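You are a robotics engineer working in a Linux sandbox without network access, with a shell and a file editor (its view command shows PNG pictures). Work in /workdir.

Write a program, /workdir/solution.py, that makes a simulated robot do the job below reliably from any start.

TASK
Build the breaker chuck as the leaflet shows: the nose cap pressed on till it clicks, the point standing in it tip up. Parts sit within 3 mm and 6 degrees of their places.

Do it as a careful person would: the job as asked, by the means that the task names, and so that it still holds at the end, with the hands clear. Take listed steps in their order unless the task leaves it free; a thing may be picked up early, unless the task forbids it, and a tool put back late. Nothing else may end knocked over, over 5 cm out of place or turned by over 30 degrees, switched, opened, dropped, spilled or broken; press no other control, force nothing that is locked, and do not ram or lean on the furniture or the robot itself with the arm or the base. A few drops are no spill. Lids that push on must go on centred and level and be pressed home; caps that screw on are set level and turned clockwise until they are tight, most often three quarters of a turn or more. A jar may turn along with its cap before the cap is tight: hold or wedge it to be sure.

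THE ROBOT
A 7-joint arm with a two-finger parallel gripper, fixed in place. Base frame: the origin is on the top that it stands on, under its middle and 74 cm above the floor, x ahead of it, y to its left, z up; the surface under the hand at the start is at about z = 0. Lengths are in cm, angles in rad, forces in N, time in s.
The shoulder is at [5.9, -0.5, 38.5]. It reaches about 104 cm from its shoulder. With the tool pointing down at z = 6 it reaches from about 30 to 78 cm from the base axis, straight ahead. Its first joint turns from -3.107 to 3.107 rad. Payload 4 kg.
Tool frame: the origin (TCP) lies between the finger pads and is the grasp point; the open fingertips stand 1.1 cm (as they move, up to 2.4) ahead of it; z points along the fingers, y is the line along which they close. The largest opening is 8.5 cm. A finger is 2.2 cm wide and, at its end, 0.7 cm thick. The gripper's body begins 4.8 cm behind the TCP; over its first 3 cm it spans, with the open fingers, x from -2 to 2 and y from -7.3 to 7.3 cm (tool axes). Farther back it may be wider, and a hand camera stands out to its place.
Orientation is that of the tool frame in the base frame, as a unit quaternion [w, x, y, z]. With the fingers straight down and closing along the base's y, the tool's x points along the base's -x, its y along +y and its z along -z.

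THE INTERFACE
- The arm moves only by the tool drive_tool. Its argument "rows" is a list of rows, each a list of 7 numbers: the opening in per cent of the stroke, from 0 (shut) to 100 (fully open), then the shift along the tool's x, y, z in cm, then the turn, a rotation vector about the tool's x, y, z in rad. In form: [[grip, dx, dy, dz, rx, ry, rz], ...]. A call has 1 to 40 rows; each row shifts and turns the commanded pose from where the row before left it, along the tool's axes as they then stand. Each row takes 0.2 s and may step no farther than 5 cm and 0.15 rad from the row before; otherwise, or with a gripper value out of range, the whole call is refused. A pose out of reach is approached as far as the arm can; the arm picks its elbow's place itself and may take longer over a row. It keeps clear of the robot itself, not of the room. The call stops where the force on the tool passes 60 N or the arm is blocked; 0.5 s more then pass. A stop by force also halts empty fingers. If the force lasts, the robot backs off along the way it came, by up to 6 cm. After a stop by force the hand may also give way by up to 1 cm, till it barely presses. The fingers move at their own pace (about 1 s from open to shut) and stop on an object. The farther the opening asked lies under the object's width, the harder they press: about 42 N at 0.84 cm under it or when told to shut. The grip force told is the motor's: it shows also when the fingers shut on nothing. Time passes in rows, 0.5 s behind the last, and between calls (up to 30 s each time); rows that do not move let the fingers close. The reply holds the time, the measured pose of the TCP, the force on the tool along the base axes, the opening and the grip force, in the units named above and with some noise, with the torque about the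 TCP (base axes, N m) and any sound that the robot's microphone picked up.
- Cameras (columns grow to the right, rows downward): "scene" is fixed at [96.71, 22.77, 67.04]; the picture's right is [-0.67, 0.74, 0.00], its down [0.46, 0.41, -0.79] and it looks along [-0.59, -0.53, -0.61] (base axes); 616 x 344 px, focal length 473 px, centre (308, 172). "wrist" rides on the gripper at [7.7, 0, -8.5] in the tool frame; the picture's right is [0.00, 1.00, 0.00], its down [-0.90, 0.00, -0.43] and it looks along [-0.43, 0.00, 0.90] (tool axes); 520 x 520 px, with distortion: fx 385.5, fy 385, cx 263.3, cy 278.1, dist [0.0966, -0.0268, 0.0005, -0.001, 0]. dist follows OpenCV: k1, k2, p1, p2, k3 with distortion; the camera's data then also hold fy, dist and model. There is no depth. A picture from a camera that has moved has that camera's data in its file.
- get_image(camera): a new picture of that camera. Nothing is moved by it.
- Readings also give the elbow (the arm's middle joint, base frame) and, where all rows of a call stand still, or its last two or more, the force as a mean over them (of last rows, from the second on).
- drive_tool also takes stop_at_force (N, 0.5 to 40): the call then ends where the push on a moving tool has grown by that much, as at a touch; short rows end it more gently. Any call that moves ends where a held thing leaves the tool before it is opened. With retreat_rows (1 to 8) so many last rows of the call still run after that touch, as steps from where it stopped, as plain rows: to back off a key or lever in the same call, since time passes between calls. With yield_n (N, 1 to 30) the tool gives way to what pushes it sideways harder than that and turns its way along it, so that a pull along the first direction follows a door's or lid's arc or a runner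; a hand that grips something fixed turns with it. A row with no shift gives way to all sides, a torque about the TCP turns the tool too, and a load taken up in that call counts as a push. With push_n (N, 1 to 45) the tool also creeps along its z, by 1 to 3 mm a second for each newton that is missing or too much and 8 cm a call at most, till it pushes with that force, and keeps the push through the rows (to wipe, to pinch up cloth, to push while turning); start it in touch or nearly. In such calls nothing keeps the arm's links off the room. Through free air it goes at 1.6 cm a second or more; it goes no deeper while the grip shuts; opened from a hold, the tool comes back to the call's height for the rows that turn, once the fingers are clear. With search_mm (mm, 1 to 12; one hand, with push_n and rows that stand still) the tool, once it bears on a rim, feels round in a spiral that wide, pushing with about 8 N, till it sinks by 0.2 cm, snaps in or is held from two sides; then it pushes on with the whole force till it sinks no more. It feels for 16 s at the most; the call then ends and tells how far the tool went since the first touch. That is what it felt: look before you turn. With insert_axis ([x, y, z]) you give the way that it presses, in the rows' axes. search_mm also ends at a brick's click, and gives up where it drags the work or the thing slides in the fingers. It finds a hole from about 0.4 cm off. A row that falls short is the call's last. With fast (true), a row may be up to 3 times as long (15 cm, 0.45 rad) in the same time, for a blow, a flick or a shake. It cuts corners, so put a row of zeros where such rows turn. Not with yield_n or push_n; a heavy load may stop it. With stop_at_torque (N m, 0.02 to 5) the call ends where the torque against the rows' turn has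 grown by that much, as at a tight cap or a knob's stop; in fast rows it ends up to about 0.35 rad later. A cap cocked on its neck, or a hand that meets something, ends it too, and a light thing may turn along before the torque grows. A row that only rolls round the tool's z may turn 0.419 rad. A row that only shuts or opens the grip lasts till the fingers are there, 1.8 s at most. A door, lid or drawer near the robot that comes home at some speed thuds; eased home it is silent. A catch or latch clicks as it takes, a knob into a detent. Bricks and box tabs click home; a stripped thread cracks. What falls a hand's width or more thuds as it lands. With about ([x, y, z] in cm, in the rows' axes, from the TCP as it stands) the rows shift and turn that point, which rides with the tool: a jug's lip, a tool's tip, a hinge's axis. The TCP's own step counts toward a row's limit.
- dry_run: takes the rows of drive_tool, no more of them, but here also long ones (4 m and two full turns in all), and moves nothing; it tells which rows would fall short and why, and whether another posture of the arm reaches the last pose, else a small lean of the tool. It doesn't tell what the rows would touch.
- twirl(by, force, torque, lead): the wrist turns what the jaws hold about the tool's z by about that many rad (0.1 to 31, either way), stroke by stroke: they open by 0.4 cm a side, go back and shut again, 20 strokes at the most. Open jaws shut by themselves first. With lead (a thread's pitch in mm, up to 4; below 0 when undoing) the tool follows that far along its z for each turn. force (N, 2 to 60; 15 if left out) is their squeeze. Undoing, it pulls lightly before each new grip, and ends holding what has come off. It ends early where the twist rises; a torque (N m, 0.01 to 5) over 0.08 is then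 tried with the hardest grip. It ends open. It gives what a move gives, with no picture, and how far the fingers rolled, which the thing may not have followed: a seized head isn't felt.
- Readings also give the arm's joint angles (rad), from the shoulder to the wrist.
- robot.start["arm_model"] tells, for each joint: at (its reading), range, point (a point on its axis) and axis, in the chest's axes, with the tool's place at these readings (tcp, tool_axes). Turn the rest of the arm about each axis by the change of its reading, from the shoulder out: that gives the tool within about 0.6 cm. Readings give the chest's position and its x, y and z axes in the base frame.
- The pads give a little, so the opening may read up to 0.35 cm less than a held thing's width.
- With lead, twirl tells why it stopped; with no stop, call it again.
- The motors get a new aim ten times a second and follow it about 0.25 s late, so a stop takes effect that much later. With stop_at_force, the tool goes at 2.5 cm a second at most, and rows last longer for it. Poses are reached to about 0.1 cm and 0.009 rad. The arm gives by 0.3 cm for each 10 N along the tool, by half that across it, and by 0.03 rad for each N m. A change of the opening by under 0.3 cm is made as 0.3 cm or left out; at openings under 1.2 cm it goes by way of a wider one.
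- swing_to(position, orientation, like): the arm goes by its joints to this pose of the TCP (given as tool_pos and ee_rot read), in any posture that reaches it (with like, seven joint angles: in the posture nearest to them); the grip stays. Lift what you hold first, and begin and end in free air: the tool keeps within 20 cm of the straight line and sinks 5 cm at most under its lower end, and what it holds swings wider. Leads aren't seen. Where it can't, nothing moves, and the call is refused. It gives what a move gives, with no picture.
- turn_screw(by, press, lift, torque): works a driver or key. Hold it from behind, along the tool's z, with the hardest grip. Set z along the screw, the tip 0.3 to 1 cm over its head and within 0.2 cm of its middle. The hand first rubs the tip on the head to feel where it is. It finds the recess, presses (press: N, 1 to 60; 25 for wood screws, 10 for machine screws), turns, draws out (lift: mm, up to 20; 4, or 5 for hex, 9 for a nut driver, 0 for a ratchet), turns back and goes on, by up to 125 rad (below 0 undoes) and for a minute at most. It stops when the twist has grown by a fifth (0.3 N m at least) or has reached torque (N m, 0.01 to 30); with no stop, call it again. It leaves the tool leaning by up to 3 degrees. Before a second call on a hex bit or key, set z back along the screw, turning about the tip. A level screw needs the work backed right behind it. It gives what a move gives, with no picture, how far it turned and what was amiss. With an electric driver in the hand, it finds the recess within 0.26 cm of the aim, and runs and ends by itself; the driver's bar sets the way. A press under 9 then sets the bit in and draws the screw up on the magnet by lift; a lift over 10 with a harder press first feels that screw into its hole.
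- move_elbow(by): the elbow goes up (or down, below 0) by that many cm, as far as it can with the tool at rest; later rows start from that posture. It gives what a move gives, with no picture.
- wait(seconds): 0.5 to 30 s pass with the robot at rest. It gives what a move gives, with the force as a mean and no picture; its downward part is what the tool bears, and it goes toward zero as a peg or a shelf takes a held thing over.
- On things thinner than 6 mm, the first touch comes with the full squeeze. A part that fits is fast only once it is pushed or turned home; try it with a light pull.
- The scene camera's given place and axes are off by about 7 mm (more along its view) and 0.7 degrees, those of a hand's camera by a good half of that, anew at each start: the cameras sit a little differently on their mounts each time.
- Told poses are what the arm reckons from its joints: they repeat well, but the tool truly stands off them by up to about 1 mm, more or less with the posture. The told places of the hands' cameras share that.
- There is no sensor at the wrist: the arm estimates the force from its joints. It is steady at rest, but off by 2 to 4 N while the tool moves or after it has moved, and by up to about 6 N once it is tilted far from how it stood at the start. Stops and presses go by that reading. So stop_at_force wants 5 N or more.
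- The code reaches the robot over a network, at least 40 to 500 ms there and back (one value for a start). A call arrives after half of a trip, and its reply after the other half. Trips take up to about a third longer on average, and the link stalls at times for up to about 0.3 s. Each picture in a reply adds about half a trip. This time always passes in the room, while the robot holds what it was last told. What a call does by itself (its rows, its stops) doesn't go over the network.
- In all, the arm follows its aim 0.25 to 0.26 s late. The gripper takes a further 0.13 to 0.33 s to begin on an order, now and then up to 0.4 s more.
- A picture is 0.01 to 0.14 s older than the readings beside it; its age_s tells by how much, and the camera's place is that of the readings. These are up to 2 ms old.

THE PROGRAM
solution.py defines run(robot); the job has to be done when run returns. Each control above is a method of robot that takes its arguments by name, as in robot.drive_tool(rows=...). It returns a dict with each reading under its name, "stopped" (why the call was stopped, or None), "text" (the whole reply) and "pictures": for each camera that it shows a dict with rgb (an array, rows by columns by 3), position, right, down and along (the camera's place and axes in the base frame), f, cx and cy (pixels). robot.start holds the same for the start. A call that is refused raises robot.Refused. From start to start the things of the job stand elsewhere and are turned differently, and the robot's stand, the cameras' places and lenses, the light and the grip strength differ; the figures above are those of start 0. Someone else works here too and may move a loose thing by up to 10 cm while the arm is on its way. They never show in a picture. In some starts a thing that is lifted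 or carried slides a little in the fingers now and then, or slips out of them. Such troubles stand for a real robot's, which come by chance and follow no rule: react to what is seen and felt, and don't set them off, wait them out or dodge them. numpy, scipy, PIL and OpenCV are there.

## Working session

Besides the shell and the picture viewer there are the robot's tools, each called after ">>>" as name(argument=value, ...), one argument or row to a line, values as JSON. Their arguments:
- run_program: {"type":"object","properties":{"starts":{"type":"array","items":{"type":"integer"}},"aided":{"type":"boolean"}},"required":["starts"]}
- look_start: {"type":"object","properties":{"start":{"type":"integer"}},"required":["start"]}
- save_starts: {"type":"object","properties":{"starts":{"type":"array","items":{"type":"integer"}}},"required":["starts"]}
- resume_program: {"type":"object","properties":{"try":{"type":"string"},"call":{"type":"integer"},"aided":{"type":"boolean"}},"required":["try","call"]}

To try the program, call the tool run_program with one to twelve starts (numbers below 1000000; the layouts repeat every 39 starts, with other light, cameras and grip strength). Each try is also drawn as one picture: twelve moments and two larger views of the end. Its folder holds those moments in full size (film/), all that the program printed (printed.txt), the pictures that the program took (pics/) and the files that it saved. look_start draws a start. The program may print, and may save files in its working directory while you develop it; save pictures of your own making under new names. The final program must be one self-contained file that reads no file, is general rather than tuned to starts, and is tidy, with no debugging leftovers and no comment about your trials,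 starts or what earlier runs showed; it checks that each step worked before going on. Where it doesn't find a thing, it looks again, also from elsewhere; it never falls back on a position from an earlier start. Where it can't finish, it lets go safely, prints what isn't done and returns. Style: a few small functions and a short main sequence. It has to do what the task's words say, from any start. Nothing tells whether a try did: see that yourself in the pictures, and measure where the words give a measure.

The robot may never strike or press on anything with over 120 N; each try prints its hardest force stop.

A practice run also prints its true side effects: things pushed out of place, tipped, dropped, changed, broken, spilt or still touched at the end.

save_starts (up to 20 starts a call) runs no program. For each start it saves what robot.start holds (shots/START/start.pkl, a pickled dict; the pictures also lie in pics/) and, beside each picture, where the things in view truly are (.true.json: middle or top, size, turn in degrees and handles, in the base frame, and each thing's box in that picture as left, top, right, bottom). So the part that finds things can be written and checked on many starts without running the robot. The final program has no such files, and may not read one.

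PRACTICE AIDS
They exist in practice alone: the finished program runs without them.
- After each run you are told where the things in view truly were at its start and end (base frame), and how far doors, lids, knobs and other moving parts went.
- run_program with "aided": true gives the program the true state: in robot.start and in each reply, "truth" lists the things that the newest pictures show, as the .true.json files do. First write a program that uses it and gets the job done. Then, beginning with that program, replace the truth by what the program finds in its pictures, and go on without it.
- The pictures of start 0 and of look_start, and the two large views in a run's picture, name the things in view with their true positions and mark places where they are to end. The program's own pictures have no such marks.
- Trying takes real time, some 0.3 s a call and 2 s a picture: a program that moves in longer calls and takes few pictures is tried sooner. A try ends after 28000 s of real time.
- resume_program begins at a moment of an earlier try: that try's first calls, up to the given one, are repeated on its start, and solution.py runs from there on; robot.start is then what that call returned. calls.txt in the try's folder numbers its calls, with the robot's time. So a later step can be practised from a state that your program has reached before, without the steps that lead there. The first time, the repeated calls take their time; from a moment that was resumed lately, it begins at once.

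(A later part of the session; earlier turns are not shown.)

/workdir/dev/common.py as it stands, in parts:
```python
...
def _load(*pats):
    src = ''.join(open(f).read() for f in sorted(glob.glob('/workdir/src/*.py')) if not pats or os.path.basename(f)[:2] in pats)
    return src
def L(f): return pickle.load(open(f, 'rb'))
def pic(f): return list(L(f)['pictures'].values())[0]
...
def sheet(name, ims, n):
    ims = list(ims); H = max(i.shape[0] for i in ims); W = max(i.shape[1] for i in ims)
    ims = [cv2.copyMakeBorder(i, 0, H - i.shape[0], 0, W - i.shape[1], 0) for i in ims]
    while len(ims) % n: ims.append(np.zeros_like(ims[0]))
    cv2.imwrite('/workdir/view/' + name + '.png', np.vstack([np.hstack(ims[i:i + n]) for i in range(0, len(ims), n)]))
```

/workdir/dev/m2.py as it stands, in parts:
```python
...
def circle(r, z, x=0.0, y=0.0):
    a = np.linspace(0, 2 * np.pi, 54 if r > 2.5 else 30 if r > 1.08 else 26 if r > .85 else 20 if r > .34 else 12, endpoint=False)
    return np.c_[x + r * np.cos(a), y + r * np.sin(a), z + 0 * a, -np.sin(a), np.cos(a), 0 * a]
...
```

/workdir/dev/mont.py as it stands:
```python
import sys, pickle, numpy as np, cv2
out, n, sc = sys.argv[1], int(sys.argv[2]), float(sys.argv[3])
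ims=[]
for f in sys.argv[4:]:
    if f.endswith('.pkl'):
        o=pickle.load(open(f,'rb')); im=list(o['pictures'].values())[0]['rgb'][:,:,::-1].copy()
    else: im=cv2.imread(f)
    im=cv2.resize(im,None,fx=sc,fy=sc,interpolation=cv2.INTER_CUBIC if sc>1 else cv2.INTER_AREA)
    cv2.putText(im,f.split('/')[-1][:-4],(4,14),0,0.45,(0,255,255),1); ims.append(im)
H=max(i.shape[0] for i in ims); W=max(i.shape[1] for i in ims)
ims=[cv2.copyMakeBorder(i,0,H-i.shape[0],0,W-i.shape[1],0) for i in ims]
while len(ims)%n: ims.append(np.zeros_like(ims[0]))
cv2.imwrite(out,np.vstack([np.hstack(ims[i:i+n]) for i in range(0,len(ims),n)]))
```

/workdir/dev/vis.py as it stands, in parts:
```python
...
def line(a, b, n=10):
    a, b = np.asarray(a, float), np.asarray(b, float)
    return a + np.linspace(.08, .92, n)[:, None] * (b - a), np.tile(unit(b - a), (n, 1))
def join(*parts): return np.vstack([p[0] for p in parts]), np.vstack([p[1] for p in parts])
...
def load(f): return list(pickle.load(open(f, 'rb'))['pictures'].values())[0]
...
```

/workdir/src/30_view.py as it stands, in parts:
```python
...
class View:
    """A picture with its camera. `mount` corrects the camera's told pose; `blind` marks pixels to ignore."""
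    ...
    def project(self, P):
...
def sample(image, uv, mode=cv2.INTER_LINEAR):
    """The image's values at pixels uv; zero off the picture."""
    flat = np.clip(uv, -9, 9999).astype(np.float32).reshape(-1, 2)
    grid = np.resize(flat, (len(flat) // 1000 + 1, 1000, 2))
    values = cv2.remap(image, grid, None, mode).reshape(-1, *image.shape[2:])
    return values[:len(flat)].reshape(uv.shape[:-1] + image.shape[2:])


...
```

View /workdir/start0/pics/000_scene.png

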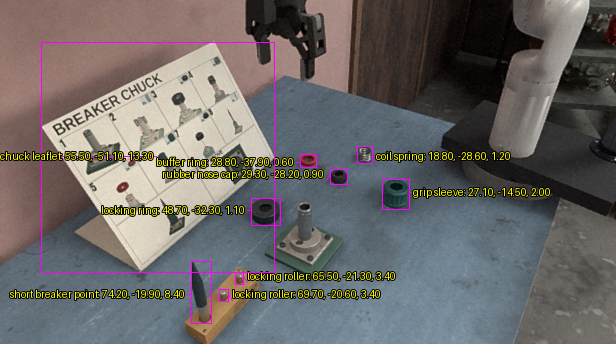

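```bash
cd /workdir; cat > dev/lay.py <<'EOF'
import json, numpy as np, pickle
def truth(i):
    out = {}
    for c in ('scene','wrist'):
        T = json.load(open(f'/workdir/shots/{i}/pics/000_{c}.true.json'))['things']
        for t in T:
            out[(t['name'], tuple(t['centre']))] = t
    return list(out.values())
if __name__ == '__main__':
  for i in range(39):
    T = truth(i); s = pickle.load(open(f'/workdir/shots/{i}/start.pkl','rb'))
    g = lambda n: [t for t in T if n in t['name']]
    f = lambda n: ' '.join('(%4.0f,%4.0f)' % tuple(t['centre'][:2]) for t in g(n)) or '    none   '
    lf = g('chuck leaflet'); pt = g('point')
    print(f'{i:2d} tool', np.round(s['tool_pos']).astype(int), 'cam', np.round(s['pictures']['scene']['position']).astype(int), 'leaf', f('chuck leaflet'), lf[0]['yaw'] if lf else '', 'pt', f('point'), pt[0]['yaw'] if pt else '', 'ring', f('locking ring'), 'spr', f('coil spring'), 'buf', f('buffer'), 'slv', f('grip sleeve'), 'cap', f('nose cap'), len(g('locking roller')), len(T))
EOF
python dev/lay.py; python dev/mont.py view/scenes_a.png 3 0.75 shots/{1,2,3,4,5,6,7,8,9,10,11,12}/pics/000_scene.png
```

```text
 0 tool [ 48 -26  35] cam [97 23 67] leaf (  56, -51) -171.0 pt (  74, -20) -171.0 ring (  49, -32) spr (  19, -29) buf (  29, -38) slv (  27, -14) cap (  29, -28) 2 9
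 1 tool [16 43 38] cam [110 -13  68] leaf (  35,  57) 14.0 pt (  21,  30) 9.0 ring (  37,  13) spr (  70,  34) buf (  70,  27) slv (  58,  32) cap (  27,  38) 2 9
 2 tool [24 37 38] cam [104 -11  59] leaf     none     pt (  21,  35) 9.0 ring (  54,  43) spr (  41,  48) buf (  31,  19) slv (  58,  23) cap (  63,  37) 2 8
 3 tool [23 49 30] cam [106  -3  77] leaf (  43,  63) 2.0 pt (  31,  35) 9.0 ring (  67,  35) spr (  76,  33) buf (  58,  45) slv (  83,  45) cap (  24,  38) 2 9
 4 tool [47 18 29] cam [ 68 -71  84] leaf (  69,  16) -42.0 pt (  32,  10) -36.0 ring (  77, -26) spr (  64,  -4) buf (  40, -20) slv (  54,   5) cap (  33,  -3) 2 9
 5 tool [32 41 35] cam [101  -8  68] leaf (  51,  55) -1.0 pt (  36,  30) 9.0 ring (  53,  40) spr (  52,  20) buf (  64,  40) slv (  70,  14) cap (  43,  38) 2 9
 6 tool [54  0 31] cam [138  36  96] leaf     none     pt (  74, -20) -171.0 ring (  43, -32) spr (  46, -10) buf (  22, -41) slv (  25, -25) cap (  86, -12) 2 8
 7 tool [50 21 29] cam [ 62 116  94] leaf (  64,   8) -129.0 pt (  60,  46) -126.0 ring (  47,  17) spr (  36,   3) buf (  56,  27) slv (  26,  30) cap (  48,  47) 2 9
 8 tool [ 51 -19  31] cam [ 51 -72  65] leaf     none     pt (  32,  17) -36.0 ring (  63,  -8) spr (  54, -15) buf (  71, -13) slv (  45, -11) cap (  39,   1) 2 8
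 9 tool [54  0 34] cam [-16   2  63] leaf     none     pt (  21,  25) 9.0 ring (  33,  38) spr (  73,  25) buf (  44,  38) slv (  81,  35) cap (  59,  30) 2 8
10 tool [47 21 32] cam [112  -4  70] leaf (  42,  56) 7.0 pt (  26,  25) 9.0 ring (  78,  24) spr (  65,  36) buf (  42,  37) slv (  51,  12) cap (  31,   6) 2 9
11 tool [55 -8 34] cam [ 59 -70  79] leaf (  64,  23) -48.0 pt (  32,  17) -36.0 ring (  81, -10) spr (  43,   5) buf (  57, -15) slv (  65,  -4) cap (  34,   0) 2 9
12 tool [54  8 34] cam [104  -7  74] leaf     none     pt (  26,  25) 9.0 ring (  61,  18) spr (  40,  17) buf (  45,  36) slv (  74,  13) cap (  61,  30) 1 7
13 tool [12 43 37] cam [-36  92  81] leaf     none     pt (  20,  74) -81.0 ring (   6,  38) spr (  27,  44) buf (  42,  22) slv (  25,  34) cap (  29,  60) 2 8
14 tool [54 -2 31] cam [99 14 89] leaf     none     pt (  21,  30) 9.0 ring (  57,  28) spr (  65,  43) buf (  53,  39) slv (  76,  45) cap (  26,  39) 1 7
15 tool [40 16 36] cam [ 94 -12  86] leaf     none     pt (  31,  25) 9.0 ring (  70,  36) spr (  46,  30) buf (  66,  27) slv (  79,  42) cap (  45,   7) 2 8
16 tool [11 51 31] cam [97  9 88] leaf (  44,  59) 11.0 pt (  26,  30) 9.0 ring (  56,  40) spr (  58,  21) buf (  76,  42) slv (  64,  40) cap (  70,  21) 0 8
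17 tool [46 12 32] cam [98 -8 77] leaf     none     pt (  26,  30) 9.0 ring (  65,  36) spr (  52,  19) buf (  71,  23) slv (  42,  39) cap (  63,  20) 2 8
18 tool [47 27 38] cam [116 -17  43] leaf (  38,  49) 0.0 pt (  21,  25) 9.0 ring (  53,  31) spr (  37,  15) buf (  62,  26) slv (  68,  57) cap (  34,  21) 2 9
19 tool [44 31 35] cam [ 60 -74 116] leaf (  69,  22) -35.0 pt (  32,  17) -36.0 ring (  55, -12) spr (  54,  11) buf (  71, -19) slv (  78, -11) cap (  41,  23) 2 9
20 tool [ 51 -19  29] cam [115  -3  80] leaf     none     pt (  36,  25) 9.0 ring (  72,  19) spr (  70,  32) buf (  78,  36) slv (  62,  39) cap (  49,  36) 2 8
21 tool [26 44 37] cam [114  -1  77] leaf (  44,  60) 5.0 pt (  31,  30) 9.0 ring (  35,  40) spr (  75,  22) buf (  46,  34) slv (  88,  34) cap (  56,  17) 2 9
22 tool [36 28 35] cam [104   9  75] leaf (  32,  57) 9.0 pt (  21,  30) 9.0 ring (  38,  39) spr (  67,  49) buf (  60,  34) slv (  72,  37) cap (  48,  18) 2 9
23 tool [ 51 -19  30] cam [130 -29  93] leaf     none     pt (  21,  20) 9.0 ring (  55,  10) spr (  46,  28) buf (  72,  16) slv (  58,  21) cap (  22,  28) 0 6
24 tool [52 14 37] cam [119   0  69] leaf     none     pt (  31,  35) 9.0 ring (  48,  18) spr (  43,  47) buf (  77,  34) slv (  68,  42) cap (  25,  29) 2 8
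25 tool [54  7 34] cam [ 37 110 104] leaf (  75,   9) -110.0 pt (  66,  38) -126.0 ring (  52, -18) spr (  39,   4) buf (  40,  28) slv (  42, -11) cap (  53,  33) 2 9
26 tool [12 44 34] cam [108  -3  66] leaf (  40,  51) 8.0 pt (  21,  20) 9.0 ring (  56,  11) spr (  30,  29) buf (  38,  33) slv (  61,  32) cap (  22,  26) 2 9
27 tool [45  9 40] cam [106 -21  62] leaf     none     pt (  21,  20) 9.0 ring (  40,  30) spr (  58,  10) buf (  29,  28) slv (  69,  35) cap (  42,   2) 2 8
28 tool [47 13 36] cam [149   0  86] leaf     none     pt (  36,  25) 9.0 ring (  75,  20) spr (  82,  29) buf (  50,  31) slv (  77,  38) cap (  33,  33) 2 8
29 tool [44  4 36] cam [128   4  63] leaf     none     pt (  31,  30) 9.0 ring (  73,  23) spr (  84,  46) buf (  72,  33) slv (  43,  40) cap (  26,  22) 2 8
30 tool [41 16 38] cam [128   0 103] leaf     none     pt (  31,  35) 9.0 ring (  70,  42) spr (  46,  43) buf (  61,  45) slv (  62,  23) cap (  53,  23) 2 8
31 tool [32 33 39] cam [55 74 86] leaf     none     pt (  66,  38) -126.0 ring (  40,  -0) spr (  53,   4) buf (  40,  15) slv (  64,  24) cap (  76,  38) 2 8
32 tool [ 9 45 36] cam [110   3  81] leaf     none     pt (  31,  35) 9.0 ring (  64,  33) spr (  44,  25) buf (  72,  46) slv (  89,  38) cap (  52,  44) 2 10
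33 tool [20 46 32] cam [134 -17 108] leaf     none     pt (  36,  25) 9.0 ring (  68,  37) spr (  50,  24) buf (  44,  35) slv (  89,  28) cap (  59,   7) 1 8
34 tool [36 41 29] cam [106 -19  58] leaf (  44,  54) 0.0 pt (  26,  25) 9.0 ring (  41,  37) spr (  62,  22) buf (  62,  34) slv (  72,  33) cap (  38,  19) 2 9
35 tool [16 45 31] cam [114   4 111] leaf (  49,  56) 9.0 pt (  26,  25) 9.0 ring (  31,  36) spr (  61,  16) buf (  70,  33) slv (  52,  37) cap (  17,  17) 1 8
36 tool [34 44 30] cam [126 -45  81] leaf (  50,  52) -8.0 pt (  26,  25) 9.0 ring (  63,  20) spr (  41,  35) buf (  47,  14) slv (  73,  24) cap (  26,  35) 2 9
37 tool [24 38 31] cam [ 11 -26  60] leaf (  54,  62) 18.0 pt (  31,  35) 9.0 ring (  71,  40) spr (  75,  23) buf (  67,  29) slv (  85,  40) cap (  35,  42) 2 9
38 tool [28 46 31] cam [91 10 84] leaf (  40,  51) 9.0 pt (  21,  20) 9.0 ring (  58,  32) spr (  63,  12) buf (  68,  25) slv (  46,  32) cap (  36,  32) 1 8
```

View /workdir/view/scenes_a.png

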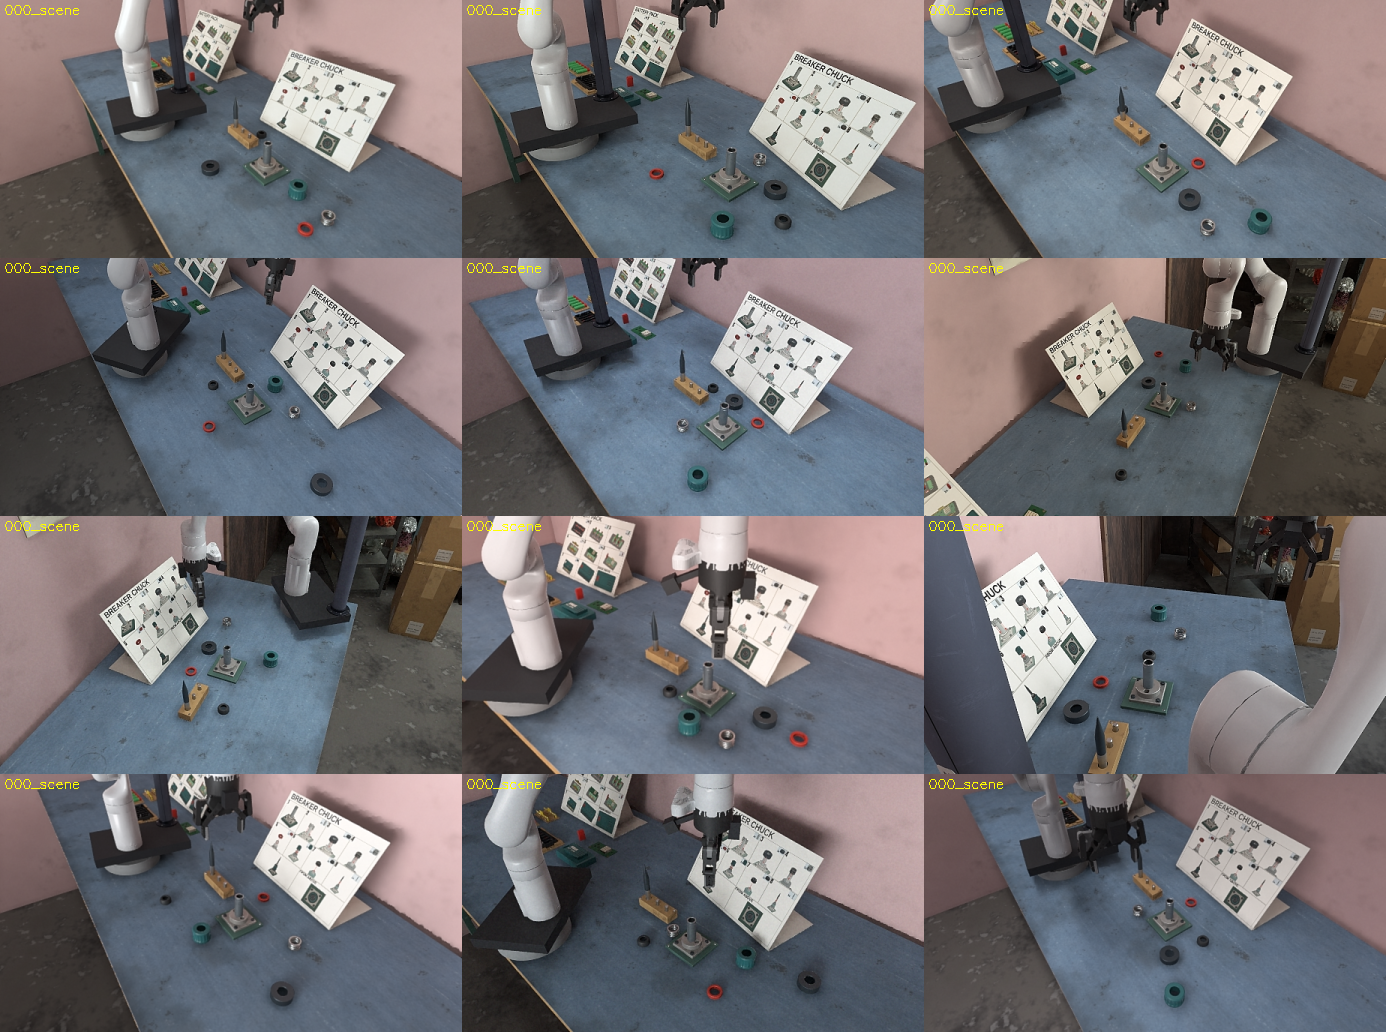

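```bash
cd /workdir; cat > dev/plate.py <<'EOF'
from common import *
from common import _load
exec(_load('10','20','30'))
ims=[]
for i in (2,8,11,7):
    s=L(f'shots/{i}/start.pkl'); v=View(s['pictures']['scene'])
    # ortho view at z
    for z in (12,):
        g=np.mgrid[30:-30:-.15,30:-30:-.15]; P=np.stack([g[0],g[1],0*g[0]+z],-1)
        im=sample(v.rgb,v.project(P))[:,:,::-1]; im=(255*(im/255)**.6).astype(np.uint8).copy()
        for k in range(0,401,int(10/.15*1000)//1000+1): pass
        for c in range(-30,31,10):
            u=int((30-c)/.15); cv2.line(im,(u,0),(u,400),(0,255,0) if c else (0,0,255),1); cv2.line(im,(0,u),(400,u),(0,255,0) if c else (0,0,255),1)
        ims.append(im)
sheet('plate',ims,4)
EOF
python dev/plate.py
```

```text
(no output)
```

View /workdir/view/plate.png

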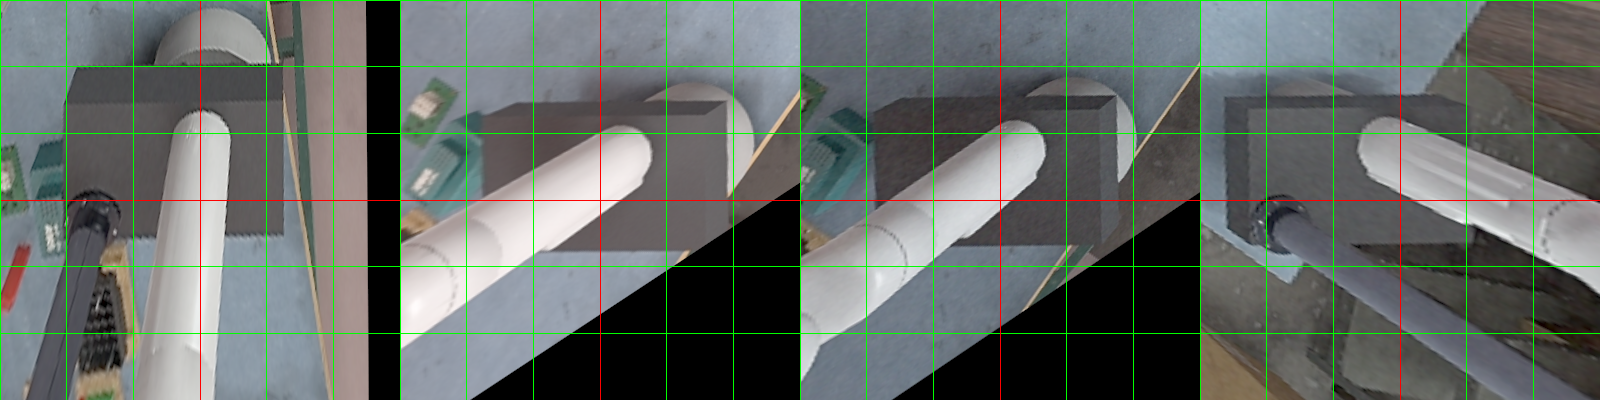

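```bash
cd /workdir; sed -i 's/for z in (12,)/for z in (10,)/; s/for i in (2,8,11,7)/for i in (2,8,11,7,13,31,35,6)/' dev/plate.py; python dev/plate.py
```

```text
(no output)
```

View /workdir/view/plate.png

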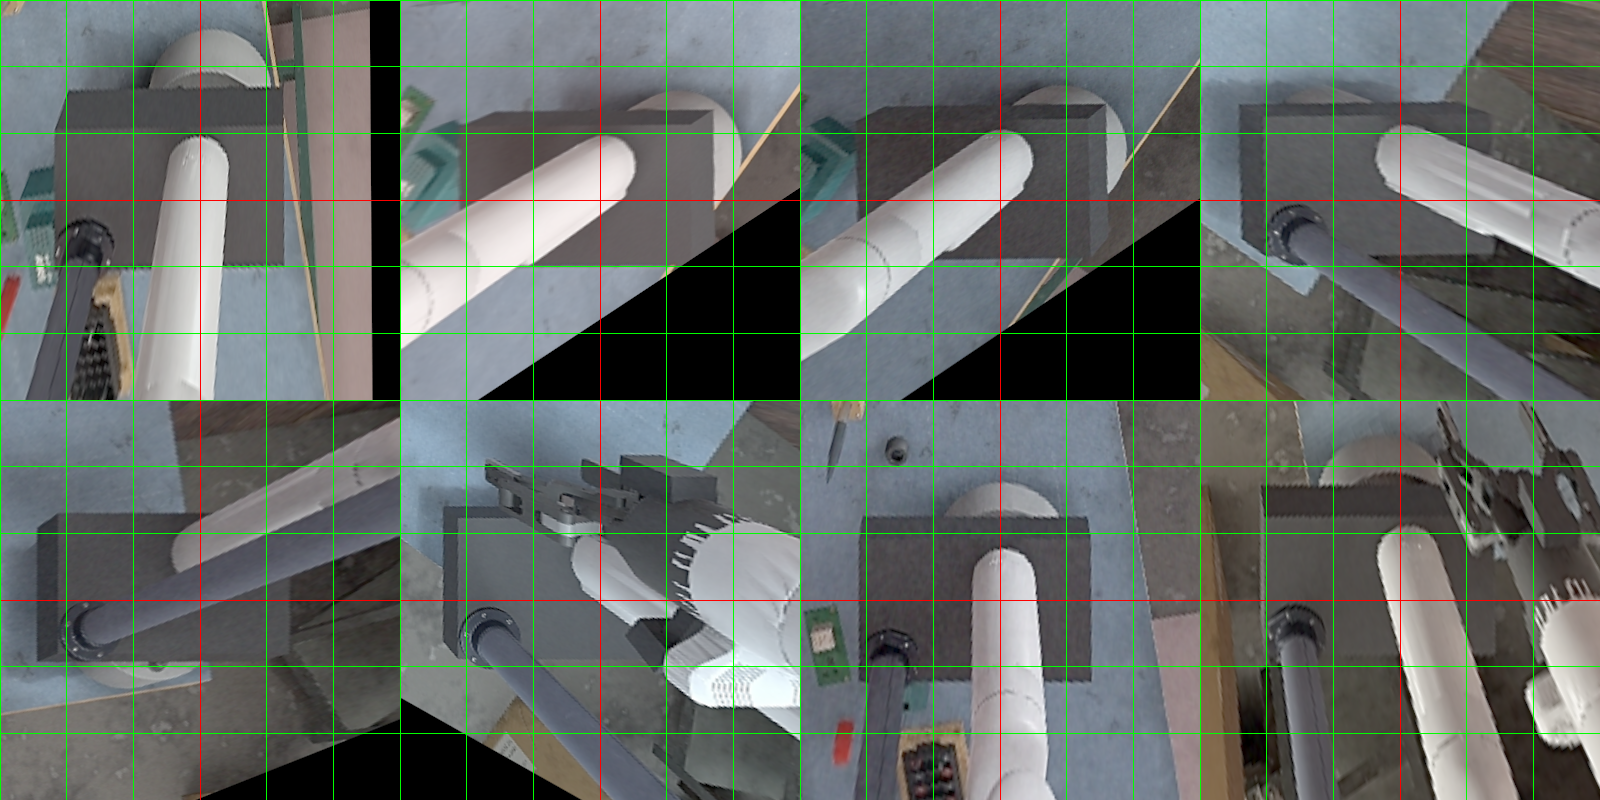

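```bash
cd /workdir; tail -n 50 dev/m3.py dev/m4.py; ls runs/005_start0 runs/007_start0 | head -100; python dev/mont.py view/b.png 4 0.75 runs/005_start0/b0{0,2,4,6,8}.pkl runs/005_start0/b1{0,2,4}.pkl
```

```text
==> dev/m3.py <==
from common import *
from common import _load
exec(_load('10', '20', '30'))
x = np.load('dev/fix0.npy'); M = pose(x[:3], x[3:6])
ims = []
for n, c, R, H, run in (('ring', (48.7, -32.3), 3, 2.1, 7), ('spring', (18.8, -28.6), 1.8, 2.4, 7), ('buffer', (28.8, -37.9), 2, 1.1, 7), ('sleeve', (27.1, -14.5), 2.7, 4, 7), ('cap', (29.3, -28.2), 1.9, 1.7, 7)):
    V = [View(pic(f'runs/00{run}_start0/{n}_{k}.pkl'), M) for k in ('above', 'at')]
    rs = np.arange(.8, R + .25, .025); zs = np.arange(-.2, H + .3, .05); a = np.linspace(0, 2 * np.pi, 72, endpoint=False)
    best = None
    def grid(v, dx, dy):
        r, z, A = np.meshgrid(rs, zs, a, indexing='ij')
        S = np.stack([c[0] + dx + r * np.cos(A), c[1] + dy + r * np.sin(A), z, -np.sin(A), np.cos(A), 0 * A], -1)
        uv, nn = v.trace(S); g = np.linalg.norm(sample(v.tone, uv + .5 * nn) - sample(v.tone, uv - .5 * nn), axis=-1)
        return (g / (g + .04)).mean(-1)
    G = sum(grid(v, 0, 0) for v in V) / 2
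    from scipy.ndimage import maximum_filter
    pk = np.argwhere((maximum_filter(G, (5, 5)) == G)); pk = sorted(pk, key=lambda p: -G[tuple(p)])[:6]
    print(n, [(round(rs[i], 2).item(), round(zs[j], 2).item(), round(float(G[i, j]), 2)) for i, j in pk])
    for v in V: ims.append(overlay(v, [placed(circle(rs[i], zs[j]), pose([*c, 0])) for i, j in pk[:2]], 4 if v is V[0] else 2, [*c, H / 2], 200 if R < 2.5 or v is V[1] else 280, n)[:, :])
ims = [cv2.resize(i, (400, 400)) for i in ims]
sheet('a', ims[0::2] + ims[1::2], 5)

==> dev/m4.py <==
from dims import *
x = np.load('dev/fix0.npy'); M = pose(x[:3], x[3:6]); ims = []
P = dict(ring=((48.7, -32.3), 3, 1.37, 2.1, [(2.92, 2.07), (1.37, 2.0), (3, 0)]),
 spring=((18.8, -28.6), 1.8, 1.44, 2.4, [(1.8, 2.4), (1.44, 2.4), (1.8, .1), (1.44, .1)]),
 buffer=((28.8, -37.9), 2, 1.38, 1.1, [(1.85, 1.1), (2, .9), (1.5, 1.1), (1.38, .95), (1.38, .15), (2, .15)]),
 sleeve=((27.1, -14.5), 2.6, 1.38, 4, [(2.35, 4), (2.65, 3.65), (1.38, 3.9), (2.62, 0)]),
 cap=((29.3, -28.2), 1.9, 1.03, 1.7, [(1.58, 1.7), (1.03, 1.7), (1.9, 1.25), (1.9, 0.05)]))
for n, (c, R, b, H, rims) in P.items():
    fs = [f'runs/007_start0/{n}_above.pkl', f'runs/007_start0/{n}_at.pkl'] + ([f'runs/008_start0/{n}_above.pkl'] if n in ('buffer', 'sleeve', 'cap') else [])
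    V = [View(pic(f), M) for f in fs]
    def build(x, i):
        rr = x[3 + 3 * len(V):].reshape(-1, 2)
        return Shape([circle(*r) for r in rr], [Drum(R - .08, .1, H - .25, b + .05), Drum(rims[0][0] - .02, .1, H - .03, b + .15)], []), pose(x[:3] + x[3 + 3 * i:6 + 3 * i])
    y = fitdims(V, build, np.r_[c, 0, np.zeros(3 * len(V)), np.ravel(rims)], np.r_[.1, .1, .08, [.02] * (3 * len(V)), .1, .005, [.1] * (2 * len(rims) - 2)])
    print(n, y[:3].round(2), y[3 + 3 * len(V):].reshape(-1, 2).round(2).tolist())
    sh, T = build(y, 1); ims.append(cv2.resize(overlay(V[1], [placed(seen(V[1], sh, T), T)], 3, [*c, H / 2], int(R * 100 + 20), n), (440, 440)))
fs = ['runs/005_start0/r0.pkl', 'runs/005_start0/r1.pkl'] + [f'runs/007_start0/{n}.pkl' for n in ('r0_above', 'r1_above', 'point_above', 'point_lift', 'r0_high')]
V = [View(pic(f), M) for f in fs]
for v in V[2:]: v.blind[325:] = 1
V[1].blind[355:] = 1; V[5].blind[235:] = 1; V[6].blind[310:] = 1; V[2].blind[325:, 222:290] = 0; V[3].blind[325:, 222:290] = 0
def build(x, i):
    hx, hy, h, x1, x2, x3, rh, rp, rt, zt, zb, zc, zt2, rtip = x[4:18]
    e = [rectangle(hx, hy, h), circle(rh, h, x1), circle(rh, h, x2), circle(rp, h, x3)]; so = [Block(hx, hy, h)]; wa = []
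    for xx, there in ((x1, i < 3), (x2, i < 4 or i == 6)):
        if there: e.append(circle(rt, zt, xx)); so.append(Drum(.6, 2, 4.75, x=xx)); wa.append(Drum(.6, h + .2, 4.6, x=xx))
    if i != 5:
        e.append(circle(.9, zb, x3)); so.append(Drum(.9, .4, 12.5, x=x3)); wa.append(Drum(.9, h + .5, 11.8, x=x3))
        if i in (0, 4):
            f = Drum(.9, 0, 1, x=x3).flanks(apply(inv(pose([x[0], x[1], 0], x[3] * Z)), V[i].eye))[[0, -1], :3] * [1, 1, 0]
            e += [segment(p + zc * Z, [x3, 0, zt2] + (p - [x3, 0, 0]) * rtip) for p in f]
    return Shape(e, so, wa), pose(x[:3] + x[18 + 3 * i:21 + 3 * i], x[3] * Z)
y = fitdims(V, build, np.r_[70, -20.55, 0, -171 * DEG, 6.4, 2.2, 3.4, 4.55, .3, -4.25, .67, 1.0, .5, 4.8, 7.4, 12.4, 16.4, .1, np.zeros(21)], np.r_[.3, .3, .03, .01, [.3] * 14, [.04] * 21], (9, 7, 5, 4, 3, 2, 1.5))
print(y[:4].round(2), y[3] / DEG, dict(zip('hx hy h x1 x2 x3 rh rp rt zt zb zc zt2 rtip'.split(), y[4:18].round(2).tolist())))
for i in (0, 1, 2, 4, 5):
    sh, T = build(y, i); ims.append(cv2.resize(overlay(V[i], [placed(seen(V[i], sh, T), T)], 3, [70, -20.5, 7 if i in (0, 4) else 3], 440 if i < 3 else 350), (440, 440), interpolation=cv2.INTER_NEAREST))
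sheet('a', ims, 5)
runs/005_start0:
b00.pkl
b01.pkl
b02.pkl
b03.pkl
b04.pkl
b05.pkl
b06.pkl
b07.pkl
b08.pkl
b09.pkl
b10.pkl
b11.pkl
b12.pkl
b13.pkl
b14.pkl
calls.txt
film
film.png
h0.pkl
h1.pkl
h2.pkl
h3.pkl
p_buffer0.pkl
p_buffer1.pkl
p_coil0.pkl
p_coil1.pkl
p_grip0.pkl
p_grip1.pkl
p_locking0.pkl
p_locking1.pkl
p_rubber0.pkl
p_rubber1.pkl
pics
printed.txt
r0.pkl
r1.pkl
solution.py

runs/007_start0:
buffer_above.pkl
buffer_at.pkl
buffer_grip.pkl
buffer_hover.pkl
buffer_in.pkl
buffer_lift.pkl
buffer_out.pkl
buffer_pre.pkl
calls.txt
cap_above.pkl
cap_at.pkl
cap_grip.pkl
cap_hover.pkl
cap_in.pkl
cap_lift.pkl
cap_out.pkl
cap_pre.pkl
cap_press.pkl
film
film.png
pics
point_above.pkl
point_at.pkl
point_hover.pkl
point_in.pkl
point_lift.pkl
point_out.pkl
point_pre.pkl
printed.txt
r0_above.pkl
r0_at.pkl
r0_grip.pkl
r0_high.pkl
r0_hover.pkl
r0_in.pkl
r0_lift.pkl
r0_out.pkl
r0_pre.pkl
r1_above.pkl
r1_at.pkl
r1_grip.pkl
r1_high.pkl
r1_hover.pkl
r1_in.pkl
r1_lift.pkl
r1_out.pkl
r1_pre.pkl
ring_above.pkl
ring_at.pkl
ring_grip.pkl
ring_hover.pkl
ring_in.pkl
ring_lift.pkl
ring_out.pkl
ring_pre.pkl
sleeve_above.pkl
sleeve_at.pkl
sleeve_grip.pkl
sleeve_hover.pkl
sleeve_in.pkl
```

View /workdir/view/b.png

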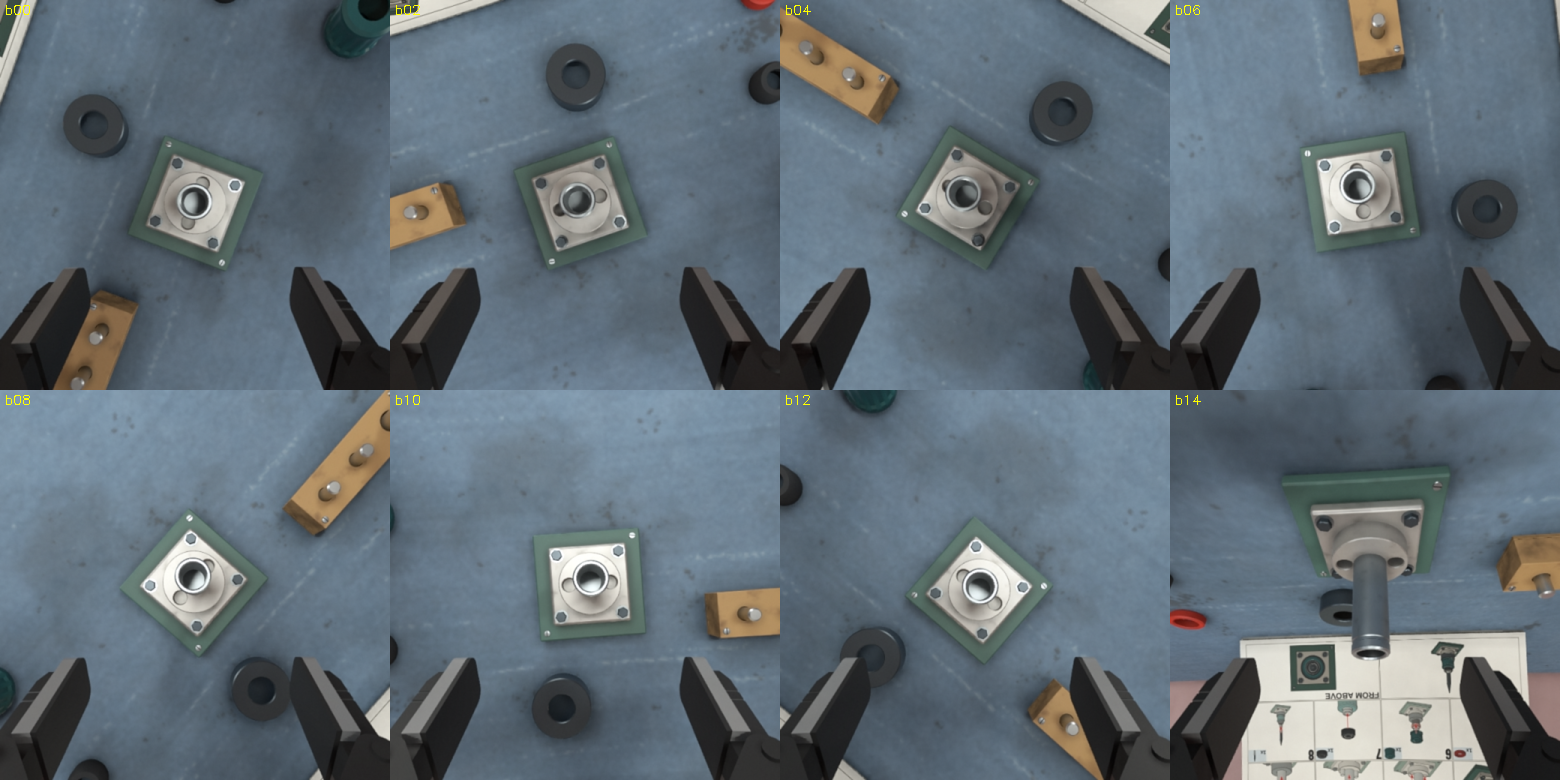

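```bash
cd /workdir; cat > dev/col.py <<'EOF'
from common import *
from common import _load
exec(_load('10','20','30'))
np.set_printoptions(precision=2, suppress=True, linewidth=200)
def rel(rgb):
    logs=np.log(cv2.GaussianBlur(rgb,(0,0),.7)+6)
    c=np.dstack([logs[...,0]-logs[...,1],logs[...,2]-logs[...,1],logs.mean(2)])
    d=(c[...,1]-c[...,0]); blue=(d>np.percentile(d,60))&(c[...,1]>0)
    ref=np.median(c[blue],0)
    return c-ref,ref
ims=[]
D={}
for i in range(39):
    s=L(f'shots/{i}/start.pkl')
    for cam in ('scene','wrist'):
        rgb=s['pictures'][cam]['rgb'].astype(np.float32); c,ref=rel(rgb)
        D.setdefault('ref '+cam,[]).append(ref)
        v=View(s['pictures'][cam])
        for t in json.load(open(f'shots/{i}/pics/000_{cam}.true.json'))['things']:
            n=t['name']; r={'locking ring':2.2,'grip sleeve':1.9,'buffer ring':1.7,'rubber nose cap':1.35,'coil spring':1.6}.get(n)
            if not r: continue
            b=t['box']; h=t['foot_top_z'][1]
            if min(b[:2])<2 or b[2]>rgb.shape[1]-3 or b[3]>(340 if cam=='scene' else 330): continue
            uv=v.project(circle(r,h)[:,:3]+[*t['centre'][:2],0])
            R=t['size'][0]/2; o=v.project(np.vstack([circle(R,h),circle(R,0)])[:,:3]+[*t['centre'][:2],0])
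            uv+= (np.array(b[:2])+b[2:])/2-(o.min(0)+o.max(0))/2-.5
            D.setdefault(n+' '+cam,[]).append(np.median(sample(c.astype(np.float32),uv),0))
for k in sorted(D):
    a=np.array(D[k]); print(f'{k:24s}',len(a),np.median(a,0),'min',a.min(0),'max',a.max(0))
v=View(pic('runs/005_start0/b10.pkl')); c,ref=rel(v.rgb); print(ref)
for n,u in dict(plate=(205,260),flange=(235,235),rack=(450,280),collar=(262,285)).items(): print(n,c[u[1],u[0]])
v=View(pic('runs/005_start0/b02.pkl')); c,ref=rel(v.rgb); print(ref,c[10,30])
EOF
python dev/col.py
```

```text
Traceback (most recent call last):
  File "/workdir/dev/col.py", line 22, in <module>
    b=t['box']; h=t['foot_top_z'][1]
      ~^^^^^^^
KeyError: 'box'
```

```bash
cd /workdir; sed -i "s/if not r: continue/if not r or 'box' not in t: continue/" dev/col.py; python dev/col.py
```

```text
buffer ring scene        39 [ 0.89 -0.17 -0.2 ] min [ 0.16 -0.23 -0.33] max [ 1.04 -0.07 -0.14]
buffer ring wrist        8 [ 1.07 -0.24 -0.24] min [ 0.94 -0.3  -0.45] max [ 1.19 -0.2  -0.14]
coil spring scene        39 [ 0.16 -0.11  0.01] min [ 0.11 -0.14 -0.22] max [ 0.21 -0.06  0.53]
coil spring wrist        11 [ 0.18 -0.13  0.2 ] min [ 0.08 -0.14 -0.04] max [ 0.23 -0.08  0.73]
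grip sleeve scene        39 [-0.32 -0.11 -0.25] min [-0.39 -0.13 -0.56] max [-0.17 -0.1  -0.19]
grip sleeve wrist        5 [-0.26 -0.12 -0.34] min [-0.36 -0.12 -0.57] max [-0.22 -0.12 -0.17]
locking ring scene       39 [ 0.11 -0.07 -0.53] min [ 0.07 -0.1  -0.81] max [ 0.17 -0.05 -0.38]
locking ring wrist       11 [ 0.07 -0.07 -0.37] min [ 0.04 -0.09 -0.68] max [ 0.16 -0.06  0.24]
ref scene                39 [-0.13  0.12  4.72] min [-0.24  0.06  4.45] max [-0.07  0.18  4.95]
ref wrist                39 [nan nan nan] min [nan nan nan] max [nan nan nan]
rubber nose cap scene    39 [ 0.1  -0.08 -0.68] min [ 0.06 -0.12 -0.92] max [ 0.13 -0.04 -0.48]
rubber nose cap wrist    14 [ 0.13 -0.11 -0.57] min [ 0.12 -0.12 -0.72] max [ 0.15 -0.11 -0.44]
[-0.16  0.12  4.92]
plate [-0.05 -0.19 -0.15]
flange [ 0.16 -0.14  0.64]
rack [ 0.36 -0.47  0.06]
collar [ 0.18 -0.17  0.21]
[-0.16  0.12  4.83] [-0.07 -0.21 -0.44]
numpy/_core/fromnumeric.py:3860: RuntimeWarning: Mean of empty slice.
  return _methods._mean(a, axis=axis, dtype=dtype,
numpy/_core/_methods.py:136: RuntimeWarning: invalid value encountered in divide
  ret = um.true_divide(
```

```bash
cd /workdir; cat dev/m2.py | head -40; python dev/mont.py view/b.png 4 0.75 runs/007_start0/r0_{above,grip,hover,in}.pkl runs/007_start0/{ring_hover,spring_hover}.pkl runs/008_start0/{cap_hover,point_hover}.pkl
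```

```text
from common import *
from common import _load
exec(_load('10', '20', '30'))
from scipy.optimize import least_squares
def spindle(d):
    a1, h1, a2, h2, r3, d4, r4, r5, h5, r6, r7, b, hb, rb, sx = d
    return Shape([rectangle(a1, a1, h1), rectangle(a2, a2, h2), circle(r3, 3.6)[:54], circle(r4, 3.6, d4)[:22], circle(r4, 3.6, -d4)[:22], circ(r5, h5, 30), circ(r6, h5, 26)] + [circle(rb, hb, i * b, j * b)[:20] for i in (1, -1) for j in (1, -1)] + [circle(.33, h1 + .05, i * sx, i * sx) for i in (1, -1)],
        [Block(a1, a1, h1), Block(a2, a2, h2), Drum(r3, 0, 3.6), Drum(1.35, 0, h5)], [Drum(r7, 4.6, 9.6)])
def circle(r, z, x=0.0, y=0.0):
    a = np.linspace(0, 2 * np.pi, 54 if r > 2.5 else 30 if r > 1.08 else 26 if r > .85 else 20 if r > .34 else 12, endpoint=False)
    return np.c_[x + r * np.cos(a), y + r * np.sin(a), z + 0 * a, -np.sin(a), np.cos(a), 0 * a]
def circ(r, z, n):
    a = np.linspace(0, 2 * np.pi, n, endpoint=False)
    return np.c_[r * np.cos(a), r * np.sin(a), z + 0 * a, -np.sin(a), np.cos(a), 0 * a]
def segment(a, b):
    a, b = np.array(a, float), np.array(b, float)
    return np.c_[np.linspace(a, b, 16)[1:-1], np.tile(unit(b - a), (14, 1))]
def fingers(v, o):
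    v.blind[325:] = 1
    pass
files = [f'runs/005_start0/b{i:02d}.pkl' for i in range(15)] + ['runs/005_start0/p_locking0.pkl', 'runs/005_start0/p_coil0.pkl'] + [f'runs/007_start0/{n}.pkl' for n in 'r0_pre r0_hover r1_pre r1_hover ring_pre r0_out'.split()]
V = []
for f in files:
    o = L(f); v = View(o['pictures']['wrist'])
    if '007' in f: fingers(v, o); v.blind[265 if 'ring' in f else 300:, 170 if 'ring' in f else 230:350 if 'ring' in f else 280] = 1
    V.append(v)
V.append(View(L('shots/0/start.pkl')['pictures']['wrist']))
names = 'a1 h1 a2 h2 r3 d4 r4 r5 h5 r6 r7 b hb rb sx'.split()
x = np.r_[.3, -.32, -.45, .003, .002, .002, 50.51, -19.54, .157, 5.45, 1.1, 3.8, 2.2, 2.9, 2.0, .66, 1.2, 11.0, .97, 1.29, 3.05, 2.55, .5, 4.7, np.zeros(6 * len(V))]
ND = 24
def setup(x):
    M = pose(x[:3], x[3:6]); T = pose([x[6], x[7], 0], x[8] * Z)
    for i, v in enumerate(V):
        e = x[ND + 6 * i:ND + 6 + 6 * i]; v.camera = shifted(v.told @ M @ pose(turn=e[3:]), e[:3])
    return spindle(x[9:ND]), T
def allsamples(sh, v, T): return np.vstack(sh.edges + [w.flanks(apply(inv(T), v.eye)) for w in sh.walls])
from scipy.sparse import lil_matrix
for it, w in enumerate((4, 3, 2, 2, 1.5, 1.5)):
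    sh, T = setup(x); obs = []
    for v in V:
```

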